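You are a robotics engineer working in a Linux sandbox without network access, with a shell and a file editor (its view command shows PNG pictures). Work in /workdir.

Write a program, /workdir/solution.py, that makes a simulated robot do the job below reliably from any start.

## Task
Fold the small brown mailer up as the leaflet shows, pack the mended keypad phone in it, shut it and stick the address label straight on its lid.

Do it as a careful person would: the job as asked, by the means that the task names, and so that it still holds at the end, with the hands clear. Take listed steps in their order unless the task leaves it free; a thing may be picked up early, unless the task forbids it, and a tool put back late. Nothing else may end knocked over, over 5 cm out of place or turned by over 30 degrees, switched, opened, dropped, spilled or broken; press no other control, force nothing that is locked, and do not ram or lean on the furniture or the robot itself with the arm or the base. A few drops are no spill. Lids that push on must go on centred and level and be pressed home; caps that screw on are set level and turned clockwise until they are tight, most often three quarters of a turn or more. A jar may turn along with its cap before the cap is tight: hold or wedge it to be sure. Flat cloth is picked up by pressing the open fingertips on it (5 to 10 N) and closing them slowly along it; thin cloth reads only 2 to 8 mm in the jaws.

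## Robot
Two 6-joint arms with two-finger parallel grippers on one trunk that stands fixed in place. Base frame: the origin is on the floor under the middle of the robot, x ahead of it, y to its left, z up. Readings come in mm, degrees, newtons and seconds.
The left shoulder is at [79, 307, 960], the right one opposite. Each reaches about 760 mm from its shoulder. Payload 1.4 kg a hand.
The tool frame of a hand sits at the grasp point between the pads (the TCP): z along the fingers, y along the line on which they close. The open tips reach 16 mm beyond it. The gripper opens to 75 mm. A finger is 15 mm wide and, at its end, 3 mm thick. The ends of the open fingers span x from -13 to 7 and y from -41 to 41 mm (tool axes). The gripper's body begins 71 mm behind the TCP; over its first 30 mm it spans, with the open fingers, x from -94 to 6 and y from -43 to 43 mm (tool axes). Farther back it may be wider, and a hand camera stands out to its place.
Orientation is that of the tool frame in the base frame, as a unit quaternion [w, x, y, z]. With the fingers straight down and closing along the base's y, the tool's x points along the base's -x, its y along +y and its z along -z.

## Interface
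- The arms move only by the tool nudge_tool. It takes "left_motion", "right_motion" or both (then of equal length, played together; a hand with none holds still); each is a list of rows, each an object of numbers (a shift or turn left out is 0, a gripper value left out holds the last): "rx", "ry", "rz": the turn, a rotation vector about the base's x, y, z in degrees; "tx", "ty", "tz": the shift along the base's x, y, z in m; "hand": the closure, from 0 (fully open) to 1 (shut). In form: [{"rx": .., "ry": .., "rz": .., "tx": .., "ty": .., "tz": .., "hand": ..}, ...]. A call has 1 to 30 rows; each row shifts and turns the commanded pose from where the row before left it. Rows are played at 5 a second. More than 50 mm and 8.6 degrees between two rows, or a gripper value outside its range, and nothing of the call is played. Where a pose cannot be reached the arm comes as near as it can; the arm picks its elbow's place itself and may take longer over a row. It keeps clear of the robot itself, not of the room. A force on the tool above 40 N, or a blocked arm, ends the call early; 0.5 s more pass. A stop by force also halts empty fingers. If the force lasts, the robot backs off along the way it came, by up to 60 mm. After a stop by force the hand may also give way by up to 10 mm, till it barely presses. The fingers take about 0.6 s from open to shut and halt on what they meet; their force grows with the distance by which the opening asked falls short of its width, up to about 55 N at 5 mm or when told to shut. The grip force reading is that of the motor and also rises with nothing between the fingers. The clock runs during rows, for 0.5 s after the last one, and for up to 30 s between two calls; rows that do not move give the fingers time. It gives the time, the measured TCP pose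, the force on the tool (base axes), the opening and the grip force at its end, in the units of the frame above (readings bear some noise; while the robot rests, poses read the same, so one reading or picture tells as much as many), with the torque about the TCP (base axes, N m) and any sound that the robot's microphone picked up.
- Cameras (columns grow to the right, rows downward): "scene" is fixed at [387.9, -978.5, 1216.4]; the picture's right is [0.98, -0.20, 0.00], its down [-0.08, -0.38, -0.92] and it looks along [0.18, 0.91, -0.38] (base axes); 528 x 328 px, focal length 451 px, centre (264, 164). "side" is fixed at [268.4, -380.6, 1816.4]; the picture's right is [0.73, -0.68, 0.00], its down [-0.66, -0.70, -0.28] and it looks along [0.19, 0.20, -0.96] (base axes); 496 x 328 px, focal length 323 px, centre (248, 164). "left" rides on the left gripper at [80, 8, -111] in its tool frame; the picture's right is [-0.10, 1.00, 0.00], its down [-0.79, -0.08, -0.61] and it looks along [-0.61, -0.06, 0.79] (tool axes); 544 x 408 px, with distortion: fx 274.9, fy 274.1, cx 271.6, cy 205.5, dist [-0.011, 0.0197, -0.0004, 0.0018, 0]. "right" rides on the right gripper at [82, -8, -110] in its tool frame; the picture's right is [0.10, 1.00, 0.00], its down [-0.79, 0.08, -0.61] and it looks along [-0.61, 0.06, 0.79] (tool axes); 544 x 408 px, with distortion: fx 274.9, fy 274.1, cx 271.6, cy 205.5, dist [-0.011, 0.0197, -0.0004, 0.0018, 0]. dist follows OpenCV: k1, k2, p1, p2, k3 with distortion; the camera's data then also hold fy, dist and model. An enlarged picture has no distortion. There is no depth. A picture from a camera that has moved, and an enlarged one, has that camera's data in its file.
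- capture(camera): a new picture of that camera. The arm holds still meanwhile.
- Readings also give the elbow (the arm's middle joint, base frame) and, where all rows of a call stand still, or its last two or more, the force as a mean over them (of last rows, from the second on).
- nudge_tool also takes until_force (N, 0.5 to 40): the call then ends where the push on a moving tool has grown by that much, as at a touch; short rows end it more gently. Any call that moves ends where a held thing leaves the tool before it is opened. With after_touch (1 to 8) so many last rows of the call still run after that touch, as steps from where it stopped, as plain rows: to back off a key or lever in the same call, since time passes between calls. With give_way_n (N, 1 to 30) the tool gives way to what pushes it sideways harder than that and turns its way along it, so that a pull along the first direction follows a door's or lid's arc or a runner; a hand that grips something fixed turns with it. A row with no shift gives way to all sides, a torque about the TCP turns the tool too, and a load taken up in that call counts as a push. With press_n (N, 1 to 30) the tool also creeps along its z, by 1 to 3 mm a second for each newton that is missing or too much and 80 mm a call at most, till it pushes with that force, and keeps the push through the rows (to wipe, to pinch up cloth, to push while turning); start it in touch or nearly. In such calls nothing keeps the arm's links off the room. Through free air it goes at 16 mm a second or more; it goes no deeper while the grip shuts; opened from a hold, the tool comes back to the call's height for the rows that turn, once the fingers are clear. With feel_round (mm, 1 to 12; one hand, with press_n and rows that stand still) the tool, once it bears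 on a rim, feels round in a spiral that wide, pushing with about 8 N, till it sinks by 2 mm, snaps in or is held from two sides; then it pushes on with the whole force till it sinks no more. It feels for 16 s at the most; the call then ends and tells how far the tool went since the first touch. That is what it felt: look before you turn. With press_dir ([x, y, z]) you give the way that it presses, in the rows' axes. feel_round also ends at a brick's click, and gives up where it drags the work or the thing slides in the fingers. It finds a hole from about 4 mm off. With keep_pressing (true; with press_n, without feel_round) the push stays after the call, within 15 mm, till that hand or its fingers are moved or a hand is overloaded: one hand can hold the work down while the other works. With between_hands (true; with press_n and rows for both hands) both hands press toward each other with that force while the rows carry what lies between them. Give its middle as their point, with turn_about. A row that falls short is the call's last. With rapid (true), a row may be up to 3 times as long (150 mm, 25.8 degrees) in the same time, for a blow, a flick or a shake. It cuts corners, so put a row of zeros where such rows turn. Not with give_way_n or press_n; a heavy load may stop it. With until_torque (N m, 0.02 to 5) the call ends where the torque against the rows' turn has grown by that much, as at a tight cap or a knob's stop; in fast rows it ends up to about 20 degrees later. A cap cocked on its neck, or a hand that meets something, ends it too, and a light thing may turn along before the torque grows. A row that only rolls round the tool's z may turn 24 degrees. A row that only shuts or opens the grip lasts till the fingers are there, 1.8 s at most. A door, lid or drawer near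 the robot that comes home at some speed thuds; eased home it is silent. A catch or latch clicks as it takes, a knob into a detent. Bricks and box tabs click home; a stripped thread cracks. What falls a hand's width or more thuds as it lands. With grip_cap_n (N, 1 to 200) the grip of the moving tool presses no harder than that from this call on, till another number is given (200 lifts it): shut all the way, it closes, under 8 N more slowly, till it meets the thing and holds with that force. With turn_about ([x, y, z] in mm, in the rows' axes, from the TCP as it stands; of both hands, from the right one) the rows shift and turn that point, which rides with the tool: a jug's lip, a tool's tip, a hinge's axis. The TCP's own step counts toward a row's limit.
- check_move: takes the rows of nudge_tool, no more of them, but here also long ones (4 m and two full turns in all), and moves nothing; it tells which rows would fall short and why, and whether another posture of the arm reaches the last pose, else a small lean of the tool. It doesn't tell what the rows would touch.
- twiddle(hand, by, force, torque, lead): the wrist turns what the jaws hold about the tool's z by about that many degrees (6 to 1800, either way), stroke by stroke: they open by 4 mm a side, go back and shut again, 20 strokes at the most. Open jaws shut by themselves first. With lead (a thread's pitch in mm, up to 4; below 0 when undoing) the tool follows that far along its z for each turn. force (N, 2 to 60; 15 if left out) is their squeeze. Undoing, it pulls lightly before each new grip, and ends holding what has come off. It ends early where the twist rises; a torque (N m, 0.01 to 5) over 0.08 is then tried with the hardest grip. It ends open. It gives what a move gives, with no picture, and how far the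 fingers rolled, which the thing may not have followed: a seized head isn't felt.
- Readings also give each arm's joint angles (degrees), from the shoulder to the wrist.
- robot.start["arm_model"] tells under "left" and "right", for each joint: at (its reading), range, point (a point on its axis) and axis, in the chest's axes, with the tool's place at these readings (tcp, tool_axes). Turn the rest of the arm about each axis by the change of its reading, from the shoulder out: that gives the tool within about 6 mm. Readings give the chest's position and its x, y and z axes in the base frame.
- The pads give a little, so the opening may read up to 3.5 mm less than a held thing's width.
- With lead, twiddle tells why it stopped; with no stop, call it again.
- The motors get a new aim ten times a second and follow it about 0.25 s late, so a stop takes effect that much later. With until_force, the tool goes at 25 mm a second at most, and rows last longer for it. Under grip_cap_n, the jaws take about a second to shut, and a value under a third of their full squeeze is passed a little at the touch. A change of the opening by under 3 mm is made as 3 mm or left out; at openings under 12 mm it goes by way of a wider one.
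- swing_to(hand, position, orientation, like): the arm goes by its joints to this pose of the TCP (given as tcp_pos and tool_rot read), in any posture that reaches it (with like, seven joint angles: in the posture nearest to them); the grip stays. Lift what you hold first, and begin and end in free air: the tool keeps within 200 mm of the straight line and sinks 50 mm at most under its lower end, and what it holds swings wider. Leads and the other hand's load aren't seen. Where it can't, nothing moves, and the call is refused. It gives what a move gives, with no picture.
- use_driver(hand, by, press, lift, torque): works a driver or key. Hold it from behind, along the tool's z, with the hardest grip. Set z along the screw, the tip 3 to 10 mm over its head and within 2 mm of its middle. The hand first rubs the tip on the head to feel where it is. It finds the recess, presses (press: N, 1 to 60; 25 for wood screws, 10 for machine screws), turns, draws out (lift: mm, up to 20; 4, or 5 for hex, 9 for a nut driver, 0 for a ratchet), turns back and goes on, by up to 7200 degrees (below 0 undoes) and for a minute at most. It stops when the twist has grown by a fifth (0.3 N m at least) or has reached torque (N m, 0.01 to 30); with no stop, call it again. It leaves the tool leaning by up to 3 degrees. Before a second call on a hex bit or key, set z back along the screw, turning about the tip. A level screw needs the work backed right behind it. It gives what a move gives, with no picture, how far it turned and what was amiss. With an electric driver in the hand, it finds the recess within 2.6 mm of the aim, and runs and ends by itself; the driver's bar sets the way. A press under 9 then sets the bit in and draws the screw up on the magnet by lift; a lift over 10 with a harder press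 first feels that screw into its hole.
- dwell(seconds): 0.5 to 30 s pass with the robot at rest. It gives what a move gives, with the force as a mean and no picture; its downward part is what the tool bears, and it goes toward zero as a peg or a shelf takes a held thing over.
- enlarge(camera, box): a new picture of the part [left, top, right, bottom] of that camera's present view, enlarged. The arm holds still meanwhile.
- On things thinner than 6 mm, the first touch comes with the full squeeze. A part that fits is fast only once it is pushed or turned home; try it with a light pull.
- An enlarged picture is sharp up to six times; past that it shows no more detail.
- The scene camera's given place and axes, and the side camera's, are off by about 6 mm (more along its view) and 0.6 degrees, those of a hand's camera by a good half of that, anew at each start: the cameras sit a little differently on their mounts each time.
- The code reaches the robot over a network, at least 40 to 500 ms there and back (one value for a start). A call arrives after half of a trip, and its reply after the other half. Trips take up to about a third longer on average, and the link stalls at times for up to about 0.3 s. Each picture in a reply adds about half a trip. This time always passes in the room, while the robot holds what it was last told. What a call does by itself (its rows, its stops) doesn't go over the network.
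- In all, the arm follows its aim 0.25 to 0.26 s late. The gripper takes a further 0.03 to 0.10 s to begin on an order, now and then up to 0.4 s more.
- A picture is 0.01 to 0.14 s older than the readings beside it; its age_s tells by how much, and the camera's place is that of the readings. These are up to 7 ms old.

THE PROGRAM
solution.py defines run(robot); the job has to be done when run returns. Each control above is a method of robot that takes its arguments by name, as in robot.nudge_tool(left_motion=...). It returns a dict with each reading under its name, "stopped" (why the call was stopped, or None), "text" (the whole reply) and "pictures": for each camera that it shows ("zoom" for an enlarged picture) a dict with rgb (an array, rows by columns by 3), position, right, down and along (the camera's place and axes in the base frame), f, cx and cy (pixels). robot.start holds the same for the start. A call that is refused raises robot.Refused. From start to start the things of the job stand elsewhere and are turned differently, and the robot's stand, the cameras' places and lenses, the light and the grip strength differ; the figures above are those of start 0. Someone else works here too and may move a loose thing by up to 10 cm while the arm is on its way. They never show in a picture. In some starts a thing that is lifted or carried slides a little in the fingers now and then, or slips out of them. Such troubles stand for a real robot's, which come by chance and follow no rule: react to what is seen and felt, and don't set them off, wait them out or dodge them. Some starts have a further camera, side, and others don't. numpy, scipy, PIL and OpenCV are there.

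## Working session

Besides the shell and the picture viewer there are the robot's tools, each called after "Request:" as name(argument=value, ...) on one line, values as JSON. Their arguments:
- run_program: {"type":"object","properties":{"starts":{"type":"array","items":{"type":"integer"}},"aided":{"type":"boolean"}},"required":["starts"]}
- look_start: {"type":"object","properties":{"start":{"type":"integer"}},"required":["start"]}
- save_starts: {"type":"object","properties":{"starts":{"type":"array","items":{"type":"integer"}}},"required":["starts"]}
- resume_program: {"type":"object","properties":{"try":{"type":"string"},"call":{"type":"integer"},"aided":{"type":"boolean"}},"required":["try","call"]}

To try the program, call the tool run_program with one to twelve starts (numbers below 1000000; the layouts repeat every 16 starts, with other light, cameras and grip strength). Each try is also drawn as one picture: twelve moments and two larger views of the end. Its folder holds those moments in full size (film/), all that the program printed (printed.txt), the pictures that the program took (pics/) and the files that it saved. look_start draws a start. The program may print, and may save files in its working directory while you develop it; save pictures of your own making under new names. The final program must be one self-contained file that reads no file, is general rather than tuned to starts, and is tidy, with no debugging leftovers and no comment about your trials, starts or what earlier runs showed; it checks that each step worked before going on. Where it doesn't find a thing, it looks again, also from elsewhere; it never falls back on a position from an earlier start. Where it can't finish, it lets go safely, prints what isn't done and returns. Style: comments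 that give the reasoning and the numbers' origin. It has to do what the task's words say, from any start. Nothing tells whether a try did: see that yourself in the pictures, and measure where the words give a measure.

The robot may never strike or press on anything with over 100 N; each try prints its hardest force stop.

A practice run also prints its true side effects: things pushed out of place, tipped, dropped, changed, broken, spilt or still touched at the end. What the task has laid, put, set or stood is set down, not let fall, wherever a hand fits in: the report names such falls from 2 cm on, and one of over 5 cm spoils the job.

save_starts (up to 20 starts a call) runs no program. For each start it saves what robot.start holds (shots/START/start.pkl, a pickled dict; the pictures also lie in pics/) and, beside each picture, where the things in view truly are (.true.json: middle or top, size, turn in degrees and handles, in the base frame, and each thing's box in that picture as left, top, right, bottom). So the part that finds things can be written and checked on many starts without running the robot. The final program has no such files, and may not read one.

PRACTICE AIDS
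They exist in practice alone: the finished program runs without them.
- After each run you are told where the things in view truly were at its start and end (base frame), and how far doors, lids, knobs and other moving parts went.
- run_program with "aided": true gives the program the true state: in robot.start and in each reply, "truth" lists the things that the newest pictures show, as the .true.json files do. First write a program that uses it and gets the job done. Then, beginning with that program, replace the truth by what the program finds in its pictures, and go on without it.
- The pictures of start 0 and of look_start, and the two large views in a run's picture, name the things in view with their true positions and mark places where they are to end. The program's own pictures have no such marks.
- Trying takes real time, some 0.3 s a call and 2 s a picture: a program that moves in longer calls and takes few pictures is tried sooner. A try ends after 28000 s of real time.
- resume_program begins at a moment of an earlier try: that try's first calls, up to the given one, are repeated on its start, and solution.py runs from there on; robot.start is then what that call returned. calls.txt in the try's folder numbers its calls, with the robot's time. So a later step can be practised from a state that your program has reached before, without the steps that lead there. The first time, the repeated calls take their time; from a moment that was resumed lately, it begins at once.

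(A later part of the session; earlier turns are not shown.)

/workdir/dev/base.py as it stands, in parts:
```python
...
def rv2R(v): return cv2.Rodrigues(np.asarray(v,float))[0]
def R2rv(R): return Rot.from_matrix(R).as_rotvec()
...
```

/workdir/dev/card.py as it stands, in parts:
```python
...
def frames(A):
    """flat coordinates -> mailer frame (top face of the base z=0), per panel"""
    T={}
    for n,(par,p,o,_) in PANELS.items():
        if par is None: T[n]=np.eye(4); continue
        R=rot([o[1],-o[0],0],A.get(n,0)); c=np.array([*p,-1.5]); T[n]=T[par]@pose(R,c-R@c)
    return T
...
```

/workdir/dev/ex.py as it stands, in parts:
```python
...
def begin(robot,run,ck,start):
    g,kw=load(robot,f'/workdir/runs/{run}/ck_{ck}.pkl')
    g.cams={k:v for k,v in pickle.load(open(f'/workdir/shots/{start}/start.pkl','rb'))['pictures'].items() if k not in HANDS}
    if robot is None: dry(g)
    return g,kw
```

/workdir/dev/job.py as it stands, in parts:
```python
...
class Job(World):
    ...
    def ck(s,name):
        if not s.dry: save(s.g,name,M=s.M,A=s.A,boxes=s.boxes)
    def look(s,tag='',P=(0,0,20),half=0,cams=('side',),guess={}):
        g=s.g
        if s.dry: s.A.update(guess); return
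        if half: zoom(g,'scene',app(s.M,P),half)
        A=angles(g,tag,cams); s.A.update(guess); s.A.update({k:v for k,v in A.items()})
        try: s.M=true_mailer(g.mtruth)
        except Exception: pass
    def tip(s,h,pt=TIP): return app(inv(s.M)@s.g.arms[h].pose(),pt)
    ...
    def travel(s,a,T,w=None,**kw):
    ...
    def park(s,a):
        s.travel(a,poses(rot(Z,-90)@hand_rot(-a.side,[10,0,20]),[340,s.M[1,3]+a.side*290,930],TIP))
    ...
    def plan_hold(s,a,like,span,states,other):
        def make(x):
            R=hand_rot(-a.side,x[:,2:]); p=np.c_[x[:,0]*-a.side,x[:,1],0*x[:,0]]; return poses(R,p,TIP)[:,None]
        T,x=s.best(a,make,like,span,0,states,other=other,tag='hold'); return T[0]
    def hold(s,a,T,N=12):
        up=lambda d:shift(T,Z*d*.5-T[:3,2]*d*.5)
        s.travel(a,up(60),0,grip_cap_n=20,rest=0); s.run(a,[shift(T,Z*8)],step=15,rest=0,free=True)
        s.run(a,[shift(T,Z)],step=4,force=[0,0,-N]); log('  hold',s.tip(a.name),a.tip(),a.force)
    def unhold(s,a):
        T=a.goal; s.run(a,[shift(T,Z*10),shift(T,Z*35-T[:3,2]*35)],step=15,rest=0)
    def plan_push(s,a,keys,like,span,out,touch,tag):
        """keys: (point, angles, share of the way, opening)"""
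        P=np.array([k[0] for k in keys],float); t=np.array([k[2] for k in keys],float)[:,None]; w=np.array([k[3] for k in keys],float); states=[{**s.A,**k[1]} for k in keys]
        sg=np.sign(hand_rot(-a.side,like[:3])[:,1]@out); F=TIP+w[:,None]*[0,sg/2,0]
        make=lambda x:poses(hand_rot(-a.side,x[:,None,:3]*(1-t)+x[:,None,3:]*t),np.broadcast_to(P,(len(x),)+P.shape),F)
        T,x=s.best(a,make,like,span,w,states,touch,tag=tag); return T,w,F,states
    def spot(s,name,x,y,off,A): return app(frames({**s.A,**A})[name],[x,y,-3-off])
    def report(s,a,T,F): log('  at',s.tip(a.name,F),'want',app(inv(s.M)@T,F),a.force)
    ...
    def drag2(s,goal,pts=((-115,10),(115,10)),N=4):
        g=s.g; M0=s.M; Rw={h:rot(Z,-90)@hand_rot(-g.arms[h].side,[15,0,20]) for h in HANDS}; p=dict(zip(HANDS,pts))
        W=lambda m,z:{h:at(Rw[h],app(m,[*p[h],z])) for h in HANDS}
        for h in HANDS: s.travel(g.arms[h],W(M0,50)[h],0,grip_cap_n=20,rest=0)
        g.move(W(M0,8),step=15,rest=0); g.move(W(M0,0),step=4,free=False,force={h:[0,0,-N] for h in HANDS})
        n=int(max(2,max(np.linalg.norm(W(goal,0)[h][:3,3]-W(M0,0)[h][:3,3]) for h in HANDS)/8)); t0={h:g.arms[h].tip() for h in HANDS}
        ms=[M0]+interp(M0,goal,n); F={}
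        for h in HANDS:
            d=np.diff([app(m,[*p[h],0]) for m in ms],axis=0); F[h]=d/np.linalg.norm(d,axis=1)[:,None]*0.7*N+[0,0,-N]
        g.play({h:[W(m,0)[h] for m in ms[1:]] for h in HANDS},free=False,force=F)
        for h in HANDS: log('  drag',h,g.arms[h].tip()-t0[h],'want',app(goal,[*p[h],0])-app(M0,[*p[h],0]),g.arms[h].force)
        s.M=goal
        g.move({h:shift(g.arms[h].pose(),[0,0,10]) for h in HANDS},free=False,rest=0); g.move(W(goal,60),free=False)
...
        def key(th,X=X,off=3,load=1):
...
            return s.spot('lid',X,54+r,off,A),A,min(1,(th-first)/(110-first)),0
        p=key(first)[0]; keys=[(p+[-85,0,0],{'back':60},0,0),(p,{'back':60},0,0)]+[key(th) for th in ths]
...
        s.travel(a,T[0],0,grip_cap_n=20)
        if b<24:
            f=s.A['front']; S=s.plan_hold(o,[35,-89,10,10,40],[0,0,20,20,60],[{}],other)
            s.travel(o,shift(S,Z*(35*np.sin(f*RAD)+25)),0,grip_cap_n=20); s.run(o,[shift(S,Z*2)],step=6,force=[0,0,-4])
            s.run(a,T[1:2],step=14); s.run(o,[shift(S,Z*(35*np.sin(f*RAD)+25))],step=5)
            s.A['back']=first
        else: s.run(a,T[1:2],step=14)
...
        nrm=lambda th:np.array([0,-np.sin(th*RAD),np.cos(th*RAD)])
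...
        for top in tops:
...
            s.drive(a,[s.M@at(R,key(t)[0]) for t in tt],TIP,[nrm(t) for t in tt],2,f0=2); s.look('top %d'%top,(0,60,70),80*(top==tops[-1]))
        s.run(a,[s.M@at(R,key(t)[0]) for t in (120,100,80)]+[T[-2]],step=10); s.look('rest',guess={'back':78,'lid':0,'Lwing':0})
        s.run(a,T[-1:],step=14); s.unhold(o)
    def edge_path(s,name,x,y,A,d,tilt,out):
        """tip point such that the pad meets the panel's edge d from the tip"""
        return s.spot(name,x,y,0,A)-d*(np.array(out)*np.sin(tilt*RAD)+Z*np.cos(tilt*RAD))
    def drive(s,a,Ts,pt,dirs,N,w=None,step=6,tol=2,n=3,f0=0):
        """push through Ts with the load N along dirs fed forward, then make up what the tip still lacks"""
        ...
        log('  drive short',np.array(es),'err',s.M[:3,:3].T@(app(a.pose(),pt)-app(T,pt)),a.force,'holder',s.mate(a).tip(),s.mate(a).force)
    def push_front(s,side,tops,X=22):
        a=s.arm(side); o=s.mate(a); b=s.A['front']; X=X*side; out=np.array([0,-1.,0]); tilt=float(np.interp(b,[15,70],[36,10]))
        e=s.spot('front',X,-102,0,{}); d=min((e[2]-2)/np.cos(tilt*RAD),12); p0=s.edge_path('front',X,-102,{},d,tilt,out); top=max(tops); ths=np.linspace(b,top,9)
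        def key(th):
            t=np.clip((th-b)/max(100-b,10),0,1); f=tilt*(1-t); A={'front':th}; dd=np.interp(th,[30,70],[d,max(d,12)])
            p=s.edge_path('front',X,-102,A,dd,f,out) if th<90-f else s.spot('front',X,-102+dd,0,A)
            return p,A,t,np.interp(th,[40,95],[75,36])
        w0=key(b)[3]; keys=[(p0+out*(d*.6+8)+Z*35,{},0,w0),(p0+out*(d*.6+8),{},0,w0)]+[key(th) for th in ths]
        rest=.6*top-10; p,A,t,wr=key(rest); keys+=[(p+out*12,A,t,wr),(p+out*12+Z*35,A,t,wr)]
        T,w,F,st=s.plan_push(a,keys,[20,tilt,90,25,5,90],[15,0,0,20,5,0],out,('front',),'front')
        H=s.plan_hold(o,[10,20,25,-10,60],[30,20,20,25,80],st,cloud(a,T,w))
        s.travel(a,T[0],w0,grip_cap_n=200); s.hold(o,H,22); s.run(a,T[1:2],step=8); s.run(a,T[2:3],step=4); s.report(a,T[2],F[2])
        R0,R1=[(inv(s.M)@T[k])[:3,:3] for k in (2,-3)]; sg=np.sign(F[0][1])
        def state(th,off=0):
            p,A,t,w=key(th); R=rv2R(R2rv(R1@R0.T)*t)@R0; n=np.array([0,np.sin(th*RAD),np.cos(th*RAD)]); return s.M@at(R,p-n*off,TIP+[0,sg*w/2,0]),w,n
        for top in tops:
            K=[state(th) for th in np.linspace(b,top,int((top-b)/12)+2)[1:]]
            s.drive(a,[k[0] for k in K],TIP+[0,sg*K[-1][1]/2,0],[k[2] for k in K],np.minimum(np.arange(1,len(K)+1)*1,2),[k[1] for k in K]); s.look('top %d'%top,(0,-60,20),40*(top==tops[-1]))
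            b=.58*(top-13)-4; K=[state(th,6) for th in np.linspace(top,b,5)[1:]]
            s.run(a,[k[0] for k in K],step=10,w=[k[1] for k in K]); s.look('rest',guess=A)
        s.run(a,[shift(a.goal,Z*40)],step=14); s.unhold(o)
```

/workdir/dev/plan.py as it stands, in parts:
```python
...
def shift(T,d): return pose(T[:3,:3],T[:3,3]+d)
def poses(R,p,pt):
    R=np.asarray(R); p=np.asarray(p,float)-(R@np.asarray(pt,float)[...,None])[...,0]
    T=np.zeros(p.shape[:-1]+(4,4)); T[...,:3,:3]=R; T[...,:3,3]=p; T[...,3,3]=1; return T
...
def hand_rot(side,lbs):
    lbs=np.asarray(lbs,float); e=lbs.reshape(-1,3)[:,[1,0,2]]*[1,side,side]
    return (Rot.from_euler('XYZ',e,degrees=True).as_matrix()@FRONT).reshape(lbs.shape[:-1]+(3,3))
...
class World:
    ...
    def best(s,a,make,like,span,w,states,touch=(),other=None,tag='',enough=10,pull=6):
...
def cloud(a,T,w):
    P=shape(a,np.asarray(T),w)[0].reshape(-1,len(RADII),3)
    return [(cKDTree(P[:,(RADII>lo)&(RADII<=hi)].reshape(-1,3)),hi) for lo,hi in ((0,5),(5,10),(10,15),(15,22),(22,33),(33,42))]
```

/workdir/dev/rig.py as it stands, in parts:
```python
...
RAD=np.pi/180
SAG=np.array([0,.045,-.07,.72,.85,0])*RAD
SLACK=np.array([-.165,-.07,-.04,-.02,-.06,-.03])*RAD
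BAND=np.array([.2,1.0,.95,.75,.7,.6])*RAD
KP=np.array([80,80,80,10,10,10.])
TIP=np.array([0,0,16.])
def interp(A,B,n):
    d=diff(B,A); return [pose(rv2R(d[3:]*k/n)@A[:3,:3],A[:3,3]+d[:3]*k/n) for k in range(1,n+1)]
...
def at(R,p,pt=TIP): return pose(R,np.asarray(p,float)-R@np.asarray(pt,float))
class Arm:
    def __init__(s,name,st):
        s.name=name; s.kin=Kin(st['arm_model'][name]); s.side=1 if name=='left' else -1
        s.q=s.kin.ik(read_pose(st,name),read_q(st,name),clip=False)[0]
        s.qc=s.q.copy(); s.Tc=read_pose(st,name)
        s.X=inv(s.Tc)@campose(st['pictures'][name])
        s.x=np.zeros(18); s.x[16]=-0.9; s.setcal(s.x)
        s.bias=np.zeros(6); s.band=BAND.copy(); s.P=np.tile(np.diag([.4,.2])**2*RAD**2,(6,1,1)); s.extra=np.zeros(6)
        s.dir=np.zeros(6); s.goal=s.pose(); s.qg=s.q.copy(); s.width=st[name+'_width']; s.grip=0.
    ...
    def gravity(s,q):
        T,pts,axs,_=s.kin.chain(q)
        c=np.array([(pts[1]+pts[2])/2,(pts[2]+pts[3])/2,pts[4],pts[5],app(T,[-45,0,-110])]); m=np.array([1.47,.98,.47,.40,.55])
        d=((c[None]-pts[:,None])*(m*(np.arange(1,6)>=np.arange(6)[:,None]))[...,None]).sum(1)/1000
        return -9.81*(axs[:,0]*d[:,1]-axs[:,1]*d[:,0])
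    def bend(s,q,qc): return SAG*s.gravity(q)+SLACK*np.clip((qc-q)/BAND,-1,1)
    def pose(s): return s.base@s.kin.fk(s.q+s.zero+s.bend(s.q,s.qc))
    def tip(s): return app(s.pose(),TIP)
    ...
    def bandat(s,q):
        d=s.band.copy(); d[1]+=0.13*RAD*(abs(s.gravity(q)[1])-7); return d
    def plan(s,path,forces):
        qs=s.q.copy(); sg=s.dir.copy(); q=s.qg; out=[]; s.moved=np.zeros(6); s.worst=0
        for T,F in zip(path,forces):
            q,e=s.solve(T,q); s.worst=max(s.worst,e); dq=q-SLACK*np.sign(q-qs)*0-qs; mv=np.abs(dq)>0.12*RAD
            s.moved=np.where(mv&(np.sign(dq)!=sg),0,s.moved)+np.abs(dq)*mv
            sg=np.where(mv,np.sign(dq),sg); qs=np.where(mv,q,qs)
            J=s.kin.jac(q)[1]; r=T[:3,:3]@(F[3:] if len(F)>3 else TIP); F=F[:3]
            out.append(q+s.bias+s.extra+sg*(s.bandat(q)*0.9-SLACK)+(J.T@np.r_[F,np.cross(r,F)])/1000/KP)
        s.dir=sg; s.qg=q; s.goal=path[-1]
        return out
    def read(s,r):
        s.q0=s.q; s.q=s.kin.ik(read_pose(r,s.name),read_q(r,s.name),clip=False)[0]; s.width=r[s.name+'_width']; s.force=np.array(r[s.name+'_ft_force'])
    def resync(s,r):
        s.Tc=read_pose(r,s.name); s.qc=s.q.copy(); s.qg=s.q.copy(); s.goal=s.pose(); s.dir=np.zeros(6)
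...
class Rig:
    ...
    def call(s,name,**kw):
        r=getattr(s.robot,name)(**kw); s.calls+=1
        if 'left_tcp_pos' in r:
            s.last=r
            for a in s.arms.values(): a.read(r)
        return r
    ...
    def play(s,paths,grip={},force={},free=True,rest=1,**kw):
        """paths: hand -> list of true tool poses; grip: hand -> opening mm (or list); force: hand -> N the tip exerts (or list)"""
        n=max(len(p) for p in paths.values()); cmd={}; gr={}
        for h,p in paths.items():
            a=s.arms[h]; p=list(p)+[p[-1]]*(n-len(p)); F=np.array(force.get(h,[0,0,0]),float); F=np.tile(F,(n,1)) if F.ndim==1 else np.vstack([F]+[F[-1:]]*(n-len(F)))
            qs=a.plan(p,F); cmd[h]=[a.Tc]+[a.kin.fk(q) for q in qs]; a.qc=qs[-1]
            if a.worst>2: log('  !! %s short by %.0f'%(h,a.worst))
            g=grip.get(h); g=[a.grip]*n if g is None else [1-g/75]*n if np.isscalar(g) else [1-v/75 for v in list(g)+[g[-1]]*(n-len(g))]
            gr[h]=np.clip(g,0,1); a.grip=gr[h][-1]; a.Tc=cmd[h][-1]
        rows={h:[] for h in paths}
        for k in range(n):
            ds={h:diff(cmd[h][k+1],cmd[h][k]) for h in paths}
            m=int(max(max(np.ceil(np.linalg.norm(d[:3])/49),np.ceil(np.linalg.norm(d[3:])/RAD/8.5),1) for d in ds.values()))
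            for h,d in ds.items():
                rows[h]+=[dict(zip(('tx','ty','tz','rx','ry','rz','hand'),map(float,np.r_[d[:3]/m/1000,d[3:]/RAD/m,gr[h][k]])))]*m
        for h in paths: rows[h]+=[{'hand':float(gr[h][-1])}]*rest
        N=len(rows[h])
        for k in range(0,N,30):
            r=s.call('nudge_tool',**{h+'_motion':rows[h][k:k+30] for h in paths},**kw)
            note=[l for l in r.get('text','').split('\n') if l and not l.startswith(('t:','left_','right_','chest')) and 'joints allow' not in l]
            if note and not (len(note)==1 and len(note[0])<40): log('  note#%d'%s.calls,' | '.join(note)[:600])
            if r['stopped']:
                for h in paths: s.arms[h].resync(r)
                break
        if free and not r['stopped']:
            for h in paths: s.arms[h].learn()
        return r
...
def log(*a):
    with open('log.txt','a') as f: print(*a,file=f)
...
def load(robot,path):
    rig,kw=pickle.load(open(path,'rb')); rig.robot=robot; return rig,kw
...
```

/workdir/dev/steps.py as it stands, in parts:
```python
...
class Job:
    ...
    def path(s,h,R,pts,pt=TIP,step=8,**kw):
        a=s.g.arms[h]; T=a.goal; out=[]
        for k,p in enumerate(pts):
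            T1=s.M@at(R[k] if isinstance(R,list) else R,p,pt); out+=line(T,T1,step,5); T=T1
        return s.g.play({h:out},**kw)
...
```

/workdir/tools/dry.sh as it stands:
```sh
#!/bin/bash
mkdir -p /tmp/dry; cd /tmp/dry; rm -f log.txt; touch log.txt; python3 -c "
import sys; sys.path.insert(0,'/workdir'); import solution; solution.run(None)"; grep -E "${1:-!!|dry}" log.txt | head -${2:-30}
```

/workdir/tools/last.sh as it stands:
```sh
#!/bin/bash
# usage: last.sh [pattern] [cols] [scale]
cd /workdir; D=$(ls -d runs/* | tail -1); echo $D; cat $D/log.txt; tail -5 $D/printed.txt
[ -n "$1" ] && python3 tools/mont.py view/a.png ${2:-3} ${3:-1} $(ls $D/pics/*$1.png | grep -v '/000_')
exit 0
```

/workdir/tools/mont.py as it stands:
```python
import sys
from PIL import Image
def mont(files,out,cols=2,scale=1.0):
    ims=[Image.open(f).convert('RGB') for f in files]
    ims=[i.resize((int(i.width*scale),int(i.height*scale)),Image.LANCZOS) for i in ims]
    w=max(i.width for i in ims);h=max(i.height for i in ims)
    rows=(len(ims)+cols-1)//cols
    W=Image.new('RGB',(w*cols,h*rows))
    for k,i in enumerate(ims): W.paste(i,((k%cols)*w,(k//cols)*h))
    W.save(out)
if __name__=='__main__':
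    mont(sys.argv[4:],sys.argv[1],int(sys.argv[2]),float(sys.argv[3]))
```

View /workdir/view/a.png

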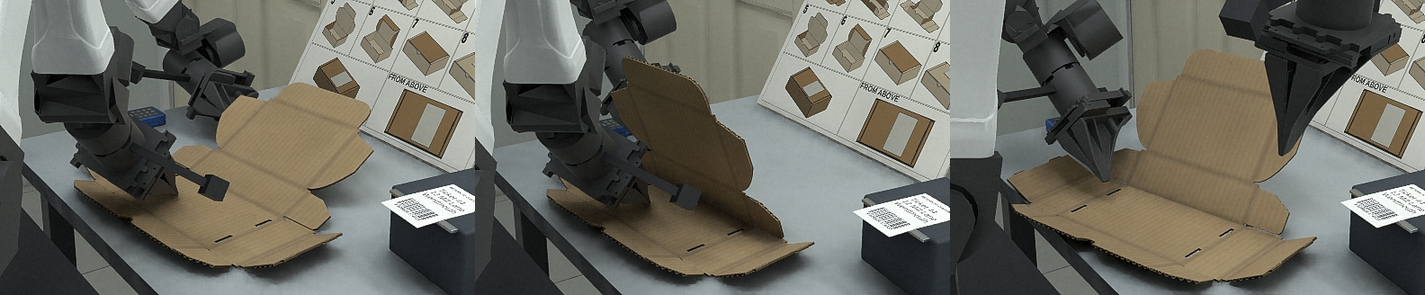

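```bash
cd /workdir; python3 - <<'E'
s=open('dev/job.py').read()
i=s.index('    def raise_back'); j=s.index('    def edge_path')
s=s[:i]+'''    def raise_back(s,tops,X=-68):
        a=s.g.left; o=s.g.right; top=max(tops); b=s.A.get('back',0); first=max(b,24); ths=np.r_[np.linspace(first,105,6),122,top]
        def key(th,X=X,off=3,load=1):
            r=np.interp(th,[45,100],[95,52]); A={'back':th,'lid':min(load*(r-48)/r*np.interp(th,[0,25,120],[0,24,48]),116-th),'Lwing':np.interp(th,[25,100],[20,8])}
            return s.spot('lid',X,54+r,off,A),A,min(1,(th-first)/(110-first)),0
        p=key(first)[0]; keys=[(p+[-85,0,0],{'back':60},0,0),(p,{'back':60},0,0)]+[key(th) for th in ths]
        keys+=[key(72,off=14),(key(72,-150,22)[0]+[0,0,35],*key(72)[1:])]
        T,w,F,st=s.plan_push(a,keys,[68,-15,0,50,0,0],[14,20,25,20,25,30],[0,1,0],('back','lid','Lbear'),'back'); L=inv(s.M)@T
        other=cloud(a,T,w); H=s.plan_hold(o,[-35,-20,30,15,70],[20,10,15,15,60],st[2:8],other)
        s.travel(a,T[0],0,grip_cap_n=20)
        if b<24:
            f=s.A['front']; S=s.plan_hold(o,[35,-89,10,10,40],[0,0,20,20,60],[{}],other)
            s.travel(o,shift(S,Z*(35*np.sin(f*RAD)+25)),0,grip_cap_n=20); s.run(o,[shift(S,Z*2)],step=6,force=[0,0,-4])
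            s.run(a,T[1:2],step=14); s.run(o,[shift(S,Z*(35*np.sin(f*RAD)+25))],step=5)
            s.A['back']=first
        else: s.run(a,T[1:2],step=14)
        s.hold(o,H,20); s.look('held',(0,60,50),80,cams=('side','right')); T=s.M@L; R=L[-3,:3,:3]
        nrm=lambda th:np.array([0,-np.sin(th*RAD),np.cos(th*RAD)])
        s.drive(a,T[2:8],TIP,[nrm(t) for t in ths[:6]],[1,1,1,1,2,2]); s.look(''); b=105
        for top in tops:
            tt=np.linspace(b,top,3)[1:]; b=top
            s.drive(a,[s.M@at(R,key(t)[0]) for t in tt],TIP,[nrm(t) for t in tt],2,f0=2); s.look('top %d'%top,(0,60,70),80*(top==tops[-1]))
        s.run(a,[s.M@at(R,key(t)[0]) for t in (120,100,80)]+[T[-2]],step=10); s.look('rest',guess={'back':78,'lid':0,'Lwing':0})
        s.run(a,T[-1:],step=14); s.unhold(o)
'''+s[j:]
open('dev/job.py','w').write(s)
E
cat > solution.py <<'E'
import sys; sys.path.insert(0,'/workdir/dev')
from job import *
def run(robot):
    g,kw=begin(robot,'025_start10','d',10); j=Job(g,**kw)
    j.raise_back([130,144]); j.ck('back')
    j.park(g.left); j.push_front(1,[142]); j.ck('front'); j.park(g.left); j.park(g.right); j.look('end',(0,0,40),80,cams=('side','left','right'))
E
tools/dry.sh 'plan|!!|room|aim'
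```

```text
  plan back left [ 73 -15  -3  49   0   4] {'Lwing': -8, 'phone': -5, 'table': 0}
  plan hold right [-35 -23  31  24 104] {'tuck': 10, 'table': 17, 'front': 19}
  !! travel left {'phone': -5, 'table': 0, 'reach': 12}
  plan hold right [ 35 -89  10  10  40] {'table': 25, 'trunk': 64, 'other': 81}
  plan front right [20 33 90 25  5 90] {'front': 16, 'Rfear': 18, 'tuck': 21}
  plan hold left [ 40  29  45   3 140] {'other': 6, 'front': 7, 'Lfear': 11}
```

```bash
cd /workdir; sed -i "s/('back','lid','Lbear'),'back')/('back','lid','Lbear','Lwing'),'back')/" dev/job.py; tools/dry.sh 'plan|!!|room|aim'
```

```text
  plan back left [ 68 -15   0  50   0   0] {'Lwing': 1, 'phone': 5, 'table': 12}
  plan hold right [-35 -23  31  24 104] {'tuck': 10, 'table': 17, 'front': 19}
  plan hold right [ 35 -89  10  10  40] {'table': 25, 'trunk': 64, 'other': 81}
  plan front right [20 33 90 25  5 90] {'front': 16, 'Rfear': 18, 'tuck': 21}
  plan hold left [ 40  29  45   3 140] {'other': 6, 'front': 7, 'Lfear': 11}
```

Request:
resume_program(try="025_start10", call=150, aided=true)

```text
start 10: the program ran to its end; ended at 305 s after 51 calls; force stops 1, the hardest at 40 N; side effects: none; picture: runs/029_start10/film.png
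truly, at the start (base frame, mm): small brown mailer middle [401.0, 29.0, 741.0], turned -82.0 degrees; mended keypad phone middle [525.0, 246.0, 748.0], turned -43.0 degrees; small brown mailer inside top [405.0, 29.0, 743.0], turned -82.0 degrees; address label middle [524.0, -251.0, 815.0], turned -97.0 degrees; small brown mailer left inner wall middle [376.0, 199.0, 741.0], turned to 0.0 degrees (shut 90.0, open 0.0); small brown mailer left wall top middle [380.0, 172.0, 741.0], turned to 0.0 degrees (shut 90.0, open 0.0); label feeder middle [562.0, -256.0, 777.0], turned -97.0 degrees; small brown mailer left front ear middle [309.0, 130.0, 741.0], turned to -0.0 degrees (shut 90.0, open 0.0); small brown mailer left outer wall middle [384.0, 145.0, 741.0], turned to 0.0 degrees (shut 90.0, open 0.0); small brown mailer right inner wall middle [425.0, -141.0, 741.0], turned to 0.0 degrees (shut 90.0, open 0.0); small brown mailer right front ear middle [341.0, -94.0, 741.0], turned to -0.0 degrees (shut 90.0, open 0.0); small brown mailer right wall top middle [421.0, -115.0, 741.0], turned to 0.0 degrees (shut 90.0, open 0.0); small brown mailer left back ear middle [461.0, 151.0, 741.0], turned to 0.0 degrees (shut 90.0, open 0.0)
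truly, at the end (base frame, mm): small brown mailer middle [489.0, 3.0, 742.0], turned -66.0 degrees; mended keypad phone middle [448.0, 310.0, 748.0], turned 0.0 degrees; small brown mailer inside top [493.0, 5.0, 743.0], turned -66.0 degrees; address label middle [524.0, -251.0, 815.0], turned -97.0 degrees; small brown mailer left lid wing middle [526.0, 128.0, 839.0], turned to 12.2 degrees (shut 90.0, open 0.0); small brown mailer tuck flap middle [592.0, 49.0, 905.0], turned to 0.0 degrees (shut 90.0, open 0.0); small brown mailer right front ear middle [467.0, -131.0, 751.0], turned to 0.2 degrees (shut 90.0, open 0.0); label feeder middle [562.0, -256.0, 777.0], turned -97.0 degrees; small brown mailer left inner wall middle [420.0, 158.0, 750.0], turned to 20.1 degrees (shut 90.0, open 0.0); small brown mailer left back ear middle [500.0, 132.0, 763.0], turned to -0.9 degrees (shut 90.0, open 0.0); small brown mailer lid middle [569.0, 39.0, 836.0], turned to -0.2 degrees (shut 90.0, open 0.0); small brown mailer left wall top middle [430.0, 135.0, 742.0], turned to 0.3 degrees (shut 90.0, open 0.0); small brown mailer left outer wall middle [441.0, 110.0, 742.0], turned to -0.0 degrees (shut 90.0, open 0.0); small brown mailer right inner wall middle [558.0, -151.0, 753.0], turned to 24.4 degrees (shut 90.0, open 0.0); small brown mailer right wall top middle [548.0, -129.0, 742.0], turned to 1.2 degrees (shut 90.0, open 0.0); small brown mailer front wall middle [420.0, -28.0, 751.0], turned to 23.1 degrees (shut 90.0, open 0.0)
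truly, parts that move: small brown mailer left inner wall turns from 90 (shut) to 0 (open) degrees: 0 at the start, 0 to 20.3 on the way, 20.1 at the end; small brown mailer left wall top turns from 90 (shut) to 0 (open) degrees: 0 at the start, 0 to 0.5 on the way, 0.3 at the end; small brown mailer left front ear turns from 90 (shut) to 0 (open) degrees: -0 at the start, -0 to 0.1 on the way, -0 at the end; small brown mailer left outer wall turns from 90 (shut) to 0 (open) degrees: 0 at the start, 0 to 2.2 on the way, -0 at the end; small brown mailer right inner wall turns from 90 (shut) to 0 (open) degrees: 0 at the start, 0 to 24.4 on the way, 24.4 at the end; small brown mailer right front ear turns from 90 (shut) to 0 (open) degrees: -0 at the start, -0 to 0.2 on the way, 0.2 at the end; small brown mailer right wall top turns from 90 (shut) to 0 (open) degrees: 0 at the start, 0 to 1.2 on the way, 1.2 at the end; small brown mailer left back ear turns from 90 (shut) to 0 (open) degrees: 0 at the start, -0.9 to 0.3 on the way, -0.9 at the end
```

```bash
cd /workdir; tools/last.sh zoom 2 1
```

```text
runs/029_start10
  plan back left [ 68 -15   0  50   0   0] {'Lwing': 1, 'phone': 5, 'table': 12}
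  plan hold right [-35 -23  31  24 104] {'tuck': 10, 'table': 17, 'front': 19}
  plan hold right [ 35 -89  10  10  40] {'table': 25, 'trunk': 64, 'other': 81}
  hold [-29.5 -27.5  -7. ] [377.2  50.  736. ] [-2.9 -4.  24.2]
   [held #161] ([422.0, 21.0, 749.0], -82.0, 8) Lin=20 Lout=2 Lwing=13 Rout=2 back=12 front=17 lid=3 | seen 12
  drive short [ 5.1 -1. ] err [-2.  -1.8  2.9] [ 8.   1.5 -0.9] holder [385.   50.8 737.1] [-0.9 -1.9 22.3]
   [ #164] ([427.0, 18.0, 741.0], -85.0, 0) Lin=20 Lout=1 Lwing=12 Rout=1 back=117 front=17 lid=3 | seen 12
  drive short [8.9 4.3 1.6] err [ 0.6  4.5 -2.8] [6.9 0.6 4.7] holder [385.   50.8 737. ] [ 0.  -2.5 22. ]
   [top 130 #168] ([427.0, 18.0, 741.0], -85.0, 0) Lin=20 Lwing=12 Rwing=-6 back=128 front=17 lid=-5 | seen 12
  drive short [14.  10.3  7.6  6.3] err [0.8 9.  1.2] [ 4.2  5.7 11.3] holder [385.1  50.8 737. ] [-0.8 -2.6 21.5]
   [top 144 #174] ([427.0, 18.0, 741.0], -85.0, 0) Lin=20 Lwing=12 Rwing=-12 back=134 front=17 lid=-12 | seen 12
   [rest #176] ([427.0, 18.0, 741.0], -85.0, 0) Lin=20 Lwing=12 back=79 front=17 | seen 12
== checkpoint back call 178 t 264.2
  plan front right [20 35 90 25  5 90] {'front': 16, 'Rfear': 17, 'table': 18}
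  plan hold left [ 40  25  45   1 140] {'other': 6, 'front': 6, 'Lwing': 7}
  hold [-47.8  20.4  -6.4] [443.2  67.4 736.6] [-7.8  5.4 28.6]
  at [  19.2 -100.6    0.5] want [ 22. -94.   2.] [-4.6 -3.8  2.7]
  drive short [17.1 13.5 13.  12.8] err [ 18.7 -37.6 -13.2] [-17.7  -8.5  16.9] holder [455.5  69.1 737.5] [-2.6  3.5 22.5]
   [top 142 #191] ([446.0, 5.0, 741.0], -68.0, 0) Lin=20 Lwing=12 back=71 front=37 | seen 12
  note#192 stops so far: 1, the hardest at 40 N | stopped in row 7 (left hand): the force on the tool passed its limit at 40 N (the readings are from after the stop); the commanded pose is now the measured one
   [rest #193] ([467.0, 6.0, 741.0], -58.0, 0) Lin=20 Lwing=12 back=70 front=23 | seen 12
== checkpoint front call 195 t 295.6
   [end #201] ([489.0, 3.0, 742.0], -66.0, 0) Lin=20 Lwing=12 Rin=24 Rtop=1 front=23 | seen 11
```

View /workdir/view/a.png

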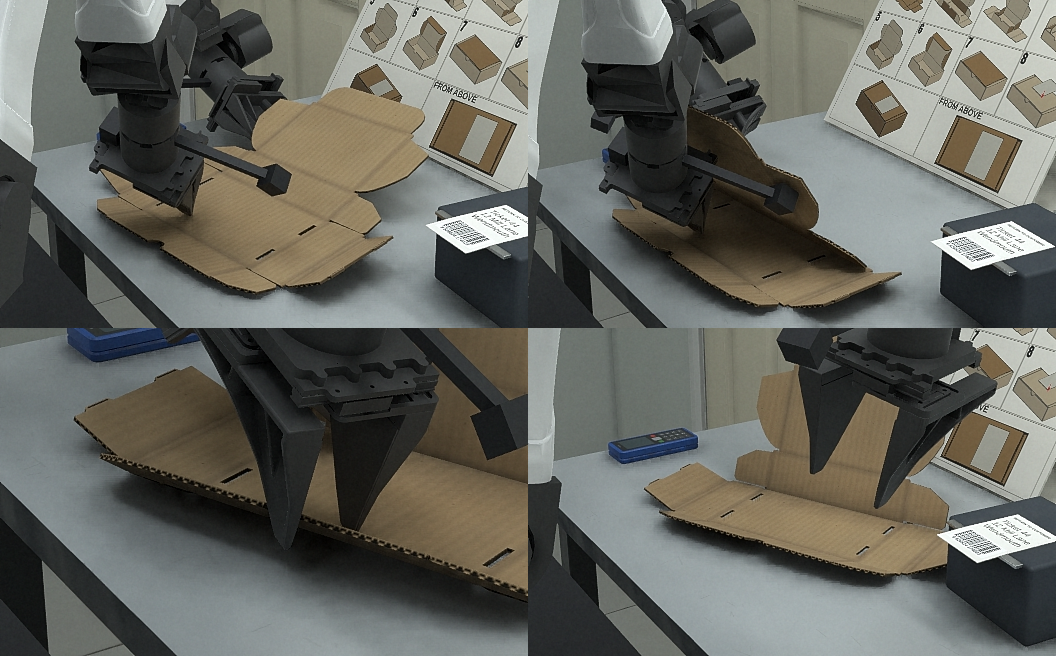

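```bash
cd /workdir; python3 - <<'E'
s=open('dev/job.py').read()
a=s.index("        if b<24:\n            f=s.A['front']"); b=s.index("        else: s.run(a,T[1:2],step=14)")
s=s[:a]+'''        if b<24:
            G=s.grab_front(o,other); tipped=lambda t:s.M@pose(None,[0,-54,-3])@pose(rot([1,0,0],t))@pose(None,[0,54,3])@G
            s.run(o,[tipped(10),tipped(20)]); s.look('tipped',(0,60,50),80)
            s.M=M0; s.run(a,T[1:2],step=14); s.run(o,[tipped(8)]); s.run(o,[tipped(8)]*2,w=30,rest=0); s.run(o,[shift(tipped(8),-tipped(8)[:3,2]*50)],step=15,rest=0); s.look('propped'); s.M=M0
            s.A['back']=first
'''+s[b:]
s=s.replace("L=inv(s.M)@T\n","L=inv(s.M)@T; M0=s.M\n")
s=s.replace("    def edge_path(",'''    def grab_front(s,a,other=None):
        f=s.A['front']; F=frames(s.A)['front']; X=-a.side*38
        make=lambda x:F@poses(rot([1,0,0],90)@hand_rot(-a.side,np.c_[x[:,0],0*x[:,0],0*x[:,0]+90]),np.broadcast_to([[X,-78,-1.5]],(len(x),3)),TIP)[:,None]
        T=s.best(a,make,[20],[20],30,[s.A],('front',),other,'grab')[0][0]
        s.travel(a,shift(T,-T[:3,2]*50),30,grip_cap_n=15,rest=0); s.run(a,[T],step=12,free=True); s.run(a,[T]*3,w=0); log('  grab',a.width,s.g.last[a.name+'_grip_force'],s.tip(a.name))
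        return inv(s.M)@T
    def edge_path(''')
a=s.index("        s.travel(a,T[0],w0,grip_cap_n=200); s.hold(o,H,22)")
s=s[:a]+'''        s.travel(a,T[0],w0,grip_cap_n=200); s.hold(o,H,20); s.run(a,T[1:2],step=8); s.report(a,T[1],F[1]); s.drive(a,[shift(T[2],-s.M[:3,:3]@out*2)],F[2],[-out],0,step=4,tol=3,n=1)
        R0,R1=[(inv(s.M)@T[k])[:3,:3] for k in (2,-3)]; sg=np.sign(F[0][1])
        def state(th,off=0):
            p,A,t,w=key(th); R=rv2R(R2rv(R1@R0.T)*t)@R0; n=np.array([0,np.sin(th*RAD),np.cos(th*RAD)]); return s.M@at(R,p-n*off,TIP+[0,sg*w/2,0]),w,n
        for top in tops:
            K=[state(th) for th in np.linspace(b,top,int((top-b)/12)+2)[1:]]; first=top==tops[0]
            s.drive(a,[k[0] for k in K],TIP+[0,sg*K[-1][1]/2,0],[k[2] for k in K],1 if first else 2,[k[1] for k in K],f0=0 if first else 2,tol=2 if top==tops[-1] else 8); s.look('top %d'%top); b=top
        for t in dwell: s.g.call('dwell',seconds=t); s.look('dwelt')
        b=.58*(top-13)-4; K=[state(th,6) for th in np.linspace(top,b,5)[1:]]
        s.run(a,[k[0] for k in K],step=10,w=[k[1] for k in K]); s.look('rest',guess={'front':75})
        s.run(a,[shift(a.goal,Z*40)],step=14); s.unhold(o)
'''
s=s.replace("def push_front(s,side,tops,X=22):","def push_front(s,side,tops,X=22,dwell=()):").replace("d=min((e[2]-2)/np.cos(tilt*RAD),12)","d=min((e[2]-3)/np.cos(tilt*RAD),12)")
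open('dev/job.py','w').write(s)
s=open('dev/rig.py').read()
s=s.replace("                for h in paths: s.arms[h].resync(r)\n","                for h in HANDS:\n                    if h in paths or h+' hand' in r['stopped']: s.arms[h].resync(r)\n")
open('dev/rig.py','w').write(s)
E
cat > solution.py <<'E'
import sys; sys.path.insert(0,'/workdir/dev')
from job import *
def run(robot):
    g,kw=begin(robot,'025_start10','d',10); j=Job(g,**kw)
    j.push_front(1,[60,100,132],dwell=[20]); j.ck('front'); j.park(g.right)
    j.raise_back([140]); j.ck('back')
    j.park(g.left); j.park(g.right); j.look('end',(0,0,40),80,cams=('side','left','right')); j.ck('walls')
E
tools/dry.sh 'plan|!!|room|aim|grab'
```

```text
  plan front right [20 33 90 25  5 90] {'front': 16, 'Rfear': 18, 'table': 22}
  plan hold left [ 15  23  30 -17  36] {'other': 10, 'table': 18, 'Lfear': 20}
  plan back left [ 68 -15   0  50   0   0] {'Lwing': 1, 'phone': 5, 'table': 12}
  plan hold right [-32 -16  15  26  88] {'front': 5, 'tuck': 5, 'Lfear': 17}
  plan grab right [20] {'front': 16, 'Rfear': 18, 'table': 40}
  grab 0.0 13.6 [ 39.  -59.9  21.9]
```

Request:
resume_program(try="025_start10", call=150, aided=true)

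```text
start 10: the program ran to its end; ended at 326 s after 57 calls; force stops 0; side effects: none; picture: runs/030_start10/film.png
truly, at the start (base frame, mm): small brown mailer middle [401.0, 29.0, 741.0], turned -82.0 degrees; mended keypad phone middle [525.0, 246.0, 748.0], turned -43.0 degrees; small brown mailer inside top [405.0, 29.0, 743.0], turned -82.0 degrees; address label middle [524.0, -251.0, 815.0], turned -97.0 degrees; small brown mailer left inner wall middle [376.0, 199.0, 741.0], turned to 0.0 degrees (shut 90.0, open 0.0); small brown mailer left wall top middle [380.0, 172.0, 741.0], turned to 0.0 degrees (shut 90.0, open 0.0); label feeder middle [562.0, -256.0, 777.0], turned -97.0 degrees; small brown mailer left front ear middle [309.0, 130.0, 741.0], turned to -0.0 degrees (shut 90.0, open 0.0); small brown mailer left outer wall middle [384.0, 145.0, 741.0], turned to 0.0 degrees (shut 90.0, open 0.0); small brown mailer right inner wall middle [425.0, -141.0, 741.0], turned to 0.0 degrees (shut 90.0, open 0.0); small brown mailer right front ear middle [341.0, -94.0, 741.0], turned to -0.0 degrees (shut 90.0, open 0.0); small brown mailer right wall top middle [421.0, -115.0, 741.0], turned to 0.0 degrees (shut 90.0, open 0.0); small brown mailer left back ear middle [461.0, 151.0, 741.0], turned to 0.0 degrees (shut 90.0, open 0.0)
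truly, at the end (base frame, mm): small brown mailer middle [411.0, 29.0, 742.0], turned -75.0 degrees; mended keypad phone middle [448.0, 310.0, 748.0], turned 0.0 degrees; small brown mailer inside top [415.0, 30.0, 743.0], turned -75.0 degrees; address label middle [524.0, -251.0, 815.0], turned -97.0 degrees; small brown mailer left inner wall middle [367.0, 193.0, 750.0], turned to 20.2 degrees (shut 90.0, open 0.0); small brown mailer right front ear middle [374.0, -98.0, 758.0], turned to 0.0 degrees (shut 90.0, open 0.0); small brown mailer right inner wall middle [455.0, -135.0, 752.0], turned to 23.9 degrees (shut 90.0, open 0.0); small brown mailer left wall top middle [374.0, 169.0, 742.0], turned to 0.5 degrees (shut 90.0, open 0.0); small brown mailer right wall top middle [449.0, -111.0, 742.0], turned to 0.5 degrees (shut 90.0, open 0.0); small brown mailer left outer wall middle [381.0, 143.0, 742.0], turned to 0.0 degrees (shut 90.0, open 0.0); small brown mailer left front ear middle [315.0, 120.0, 758.0], turned to 0.1 degrees (shut 90.0, open 0.0); label feeder middle [562.0, -256.0, 777.0], turned -97.0 degrees; small brown mailer right outer wall middle [442.0, -84.0, 742.0], turned to 0.3 degrees (shut 90.0, open 0.0); small brown mailer left back ear middle [456.0, 158.0, 742.0], turned to 0.3 degrees (shut 90.0, open 0.0); small brown mailer left lid wing middle [536.0, 165.0, 742.0], turned to 0.1 degrees (shut 90.0, open 0.0); small brown mailer front wall middle [344.0, 11.0, 759.0], turned to 47.8 degrees (shut 90.0, open 0.0)
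truly, parts that move: small brown mailer left inner wall turns from 90 (shut) to 0 (open) degrees: 0 at the start, 0 to 20.3 on the way, 20.2 at the end; small brown mailer left wall top turns from 90 (shut) to 0 (open) degrees: 0 at the start, 0 to 0.5 on the way, 0.5 at the end; small brown mailer left front ear turns from 90 (shut) to 0 (open) degrees: -0 at the start, -0 to 0.1 on the way, 0.1 at the end; small brown mailer left outer wall turns from 90 (shut) to 0 (open) degrees: 0 at the start, 0 to 0.1 on the way, 0 at the end; small brown mailer right inner wall turns from 90 (shut) to 0 (open) degrees: 0 at the start, 0 to 23.9 on the way, 23.9 at the end; small brown mailer right front ear turns from 90 (shut) to 0 (open) degrees: -0 at the start, -0 to -0 on the way, 0 at the end; small brown mailer right wall top turns from 90 (shut) to 0 (open) degrees: 0 at the start, 0 to 0.6 on the way, 0.5 at the end; small brown mailer left back ear turns from 90 (shut) to 0 (open) degrees: 0 at the start, 0 to 0.3 on the way, 0.3 at the end
```

```bash
cd /workdir; tools/last.sh zoom 2 1
```

```text
runs/030_start10
  plan front right [20 33 90 25  5 90] {'front': 16, 'Rfear': 18, 'table': 22}
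  plan hold left [ 15  23  30 -17  36] {'other': 10, 'table': 18, 'Lfear': 20}
  hold [-18.5  22.6  -2.6] [428.5  51.4 740.4] [ 0.   1.5 22.3]
  at [  20.1 -108.6    7. ] want [  22.  -107.8    5. ] [-0.4  1.2  3. ]
  drive short [2.3] err [-3.8 -2.3  0.5] [-5.  -2.7  2.2] holder [428.4  51.4 740.3] [ 0.8  1.3 22.3]
  drive short [11.   6.9] err [-1.7 -7.3 -1.1] [-8.6 -1.9 -1.4] holder [428.4  51.4 740.3] [ 1.9  1.4 23.7]
   [top 60 #159] ([410.0, 28.0, 741.0], -76.0, 0) Lin=20 front=47 | seen 12
  drive short [20.9  2.9] err [-2.8 -2.8  1.1] [-9.7 -4.   3.8] holder [428.9  51.6 740.3] [ 0.   1.9 23.5]
   [top 100 #162] ([411.0, 28.0, 741.0], -75.0, 0) Lin=20 front=88 | seen 12
  drive short [16.4 10.6  5.6  2.2] err [ -1.8 -19.3 -18.2] [-15.2  -4.7   6.8] holder [429.   51.6 740.2] [ 0.7  2.2 21.9]
   [top 132 #167] ([411.0, 28.0, 741.0], -75.0, 0) Lin=20 front=93 | seen 12
   [dwelt #169] ([411.0, 28.0, 741.0], -75.0, 0) Lin=20 front=94 | seen 12
   [rest #171] ([411.0, 28.0, 741.0], -75.0, 0) Lin=20 front=55 | seen 12
== checkpoint front call 173 t 270.4
  plan back left [ 68 -15   0  50   0   0] {'Lwing': 1, 'phone': 4, 'table': 12}
  plan hold right [-36 -21  27  25 101] {'front': 10, 'tuck': 11, 'table': 17}
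  plan grab right [20] {'front': 16, 'Rfear': 16, 'table': 26}
  grab 12.1 0.0 [ 36.7 -65.9  19.3]
   [tipped #181] ([413.0, 28.0, 743.0], -75.0, 2) Lin=20 Rin=23 front=37 | seen 12
   [propped #186] ([413.0, 31.0, 742.0], -75.0, 0) Rin=23 front=47 | seen 12
  hold [-26.  -36.3  -9.6] [369.2  43.7 733.4] [-3.4 -3.4 25.7]
   [held #192] ([413.0, 31.0, 741.0], -75.0, 0) Lin=20 front=47 | seen 12
  drive short [-12.7] err [ -0.7 -12.3  -3.2] [ 5.2  0.2 -2.6] holder [369.3  43.8 733.4] [-4.  -3.1 24.6]
   [ #194] ([413.0, 31.0, 741.0], -75.0, 0) Lin=20 front=47 | seen 12
  drive short [-12.6] err [ -3.5 -11.1  -7.2] [1.3 0.9 1.8] holder [369.3  43.8 733.4] [-3.1 -3.6 25.5]
   [top 140 #197] ([413.0, 31.0, 741.0], -75.0, 0) Lin=20 front=47 | seen 12
   [rest #199] ([413.0, 31.0, 741.0], -75.0, 0) Lin=20 front=47 | seen 12
== checkpoint back call 201 t 317.3
   [end #207] ([411.0, 29.0, 742.0], -75.0, 0) Lin=20 Rin=23 front=47 | seen 11
== checkpoint walls call 207 t 325.7
```

View /workdir/view/a.png

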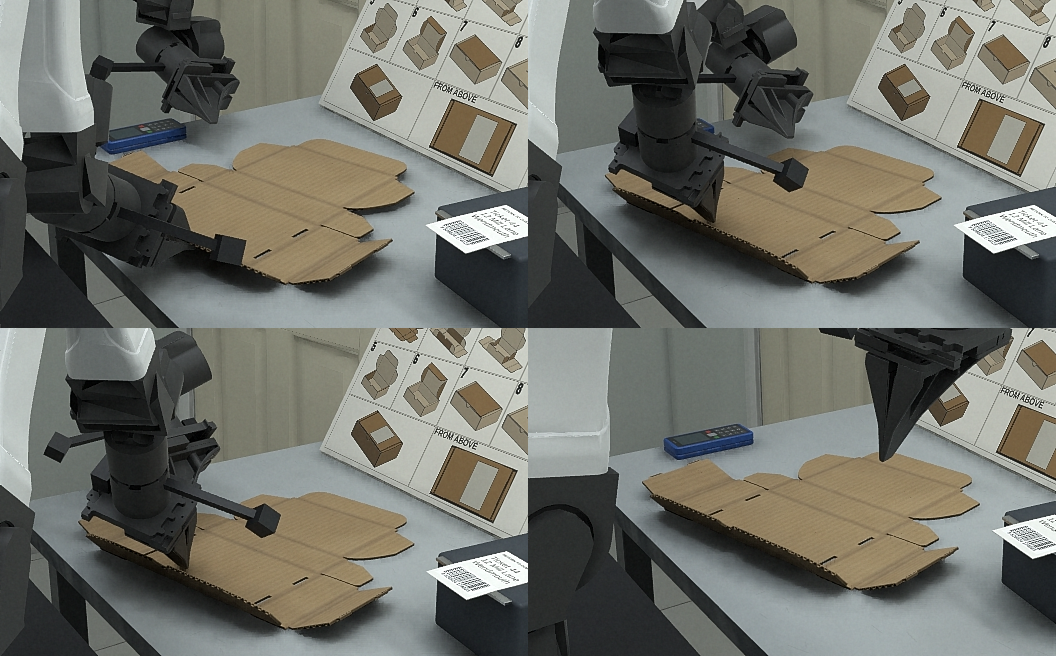

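```bash
cd /workdir; python3 - <<'E'
s=open('dev/rig.py').read()
s=s.replace("    def bend(s,q,qc): return SAG*s.gravity(q)+SLACK*np.clip((qc-q)/BAND,-1,1)\n",
"""    def load(s,q,qc):
        d=qc-q-s.bias; b=s.bandat(q); return KP*(d-np.clip(d,-b,b))
    def bend(s,q,qc): return SAG*(s.gravity(q)-s.load(q,qc))+SLACK*np.clip((qc-q)/BAND,-1,1)
    def stiffness(s,pt,n):
        T,J=s.kin.jac(s.q); t=J.T@np.r_[n,np.cross(T[:3,:3]@pt,n)]; return 1000/(t*t*(1/KP+SAG)).sum()
    def felt(s,pt=TIP):
        T,J=s.kin.jac(s.q); A=(J[:3]+np.cross(J[3:].T,T[:3,:3]@pt).T).T/1000; w=1/(KP*BAND)
        return np.linalg.lstsq(A*w[:,None],s.load(s.q,s.qc)*w,rcond=None)[0]
""").replace("np.cross(r,F)])/1000/KP)","np.cross(r,F)])/1000*(1/KP+SAG))").replace("s.bias=np.zeros(6); s.band=BAND.copy();","s.bias=np.zeros(6); s.band=BAND.copy();")
open('dev/rig.py','w').write(s)
s=open('dev/job.py').read()
s=s.replace("    def push_front(",'''    def follow(s,a,key,u0,u1,du,slope,N=0,most=14,tol=2.5,tag=''):
        """key(u): pose in the mailer frame, pushing point, opening, direction of the push"""
        us=np.linspace(u0-du,u1+du,80); P=np.array([app(k[0],k[1]) for k in map(key,us)]); u=now=u0; R=s.M[:3,:3]; seen=[]; tries=0
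        while tries<5:
            prev,N0=u,N
            if u-now<du*.7: u=min(u1,u+du); N=min(most,N+slope*(u-prev))
            tries=0 if u>prev else tries+1
            K=[key(v) for v in np.linspace(prev,u,3)[1:]]; Ns=np.linspace(N0,N,3)[1:]
            s.g.play({a.name:[s.M@k[0] for k in K]},grip={a.name:[k[2] for k in K]},force={a.name:[[*(R@k[3]*n),*k[1]] for k,n in zip(K,Ns)]},free=False,rest=0)
            T,pt,w,n=K[-1]; tip=s.tip(a.name,pt); now=u if s.dry else us[np.argmin(np.linalg.norm(P-tip,axis=1))]; e=0 if s.dry else (app(T,pt)-tip)@n
            seen.append('%d>%d(%.1fN e%.0f p%.0f f%.1f)'%(u,now,N,e,np.linalg.norm(app(T,pt)-tip-e*n),a.felt(pt)@R@n))
            if s.g.last['stopped'] or u==u1 and e<tol: break
            N=float(np.clip(N+np.clip(e,-8,8)*(min(a.stiffness(pt,R@n),.6)+.08),0,most))
        log('  follow',tag,*seen); return N
    def push_front(''')
a=s.index("        for top in tops:\n            K=[state(th)")
s=s[:a]+'''        def along(th):
            T,w,n=state(th); return inv(s.M)@T,TIP+[0,sg*w/2,0],w,n
        N=.5
        for top in tops: N=s.follow(a,along,b,top,14,.05,N); s.look('top %d'%top); b=top
        for t in dwell: s.g.call('dwell',seconds=t); s.look('dwelt')
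        b=.58*(top-13)-4; K=[state(th,6) for th in np.linspace(top,b,5)[1:]]
        s.run(a,[k[0] for k in K],step=10,w=[k[1] for k in K]); s.look('rest',guess={'front':75})
        s.run(a,[shift(a.goal,Z*40)],step=14); s.unhold(o)
'''
a=s.index("        s.drive(a,T[2:8]"); b=s.index("        s.run(a,[s.M@at(R,key(t)[0]) for t in (120,100,80)]")
s=s[:a]+'''        R0=L[2,:3,:3]; N=1; b=first
        def along(th):
            p,_,t,_=key(th); return at(rv2R(R2rv(R@R0.T)*t)@R0,p),TIP,0,nrm(th)
        for top in tops: N=s.follow(a,along,b,top,14,.04,N); s.look('top %d'%top,(0,60,70),80*(top==tops[-1])); b=top
        s.g.call('dwell',seconds=20)
'''+s[b:]
s=s.replace("s.run(a,[T]*3,w=0); log('  grab'","s.g.play({a.name:[T]*8},grip={a.name:0},free=False); log('  grab'")
s=s.replace("a.tip(),a.force)\n    def unhold","a.force,a.felt())\n    def unhold")
open('dev/job.py','w').write(s)
E
cat > solution.py <<'E'
import sys; sys.path.insert(0,'/workdir/dev')
from job import *
def run(robot):
    g,kw=begin(robot,'025_start10','d',10); j=Job(g,**kw)
    j.push_front(1,[70,130],dwell=[20]); j.ck('front'); j.park(g.right)
    j.raise_back([90,130]); j.ck('back')
    j.park(g.left); j.park(g.right); j.look('end',(0,0,40),80,cams=('side','left','right')); j.ck('walls')
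E
tools/dry.sh 'plan|!!|room|aim|grab'
```

```text
  plan front right [20 33 90 25  5 90] {'front': 17, 'Rfear': 18, 'table': 22}
  plan hold left [ 14  24  32 -17  50] {'other': 12, 'table': 18, 'Lfear': 20}
  plan back left [ 68 -15   0  50   0   0] {'Lwing': 1, 'phone': 5, 'table': 12}
  plan hold right [-32 -16  15  26  88] {'front': 5, 'tuck': 5, 'Lfear': 17}
  plan grab right [20] {'front': 16, 'Rfear': 18, 'table': 40}
  grab 0.0 13.6 [ 39.  -59.9  21.9]
```

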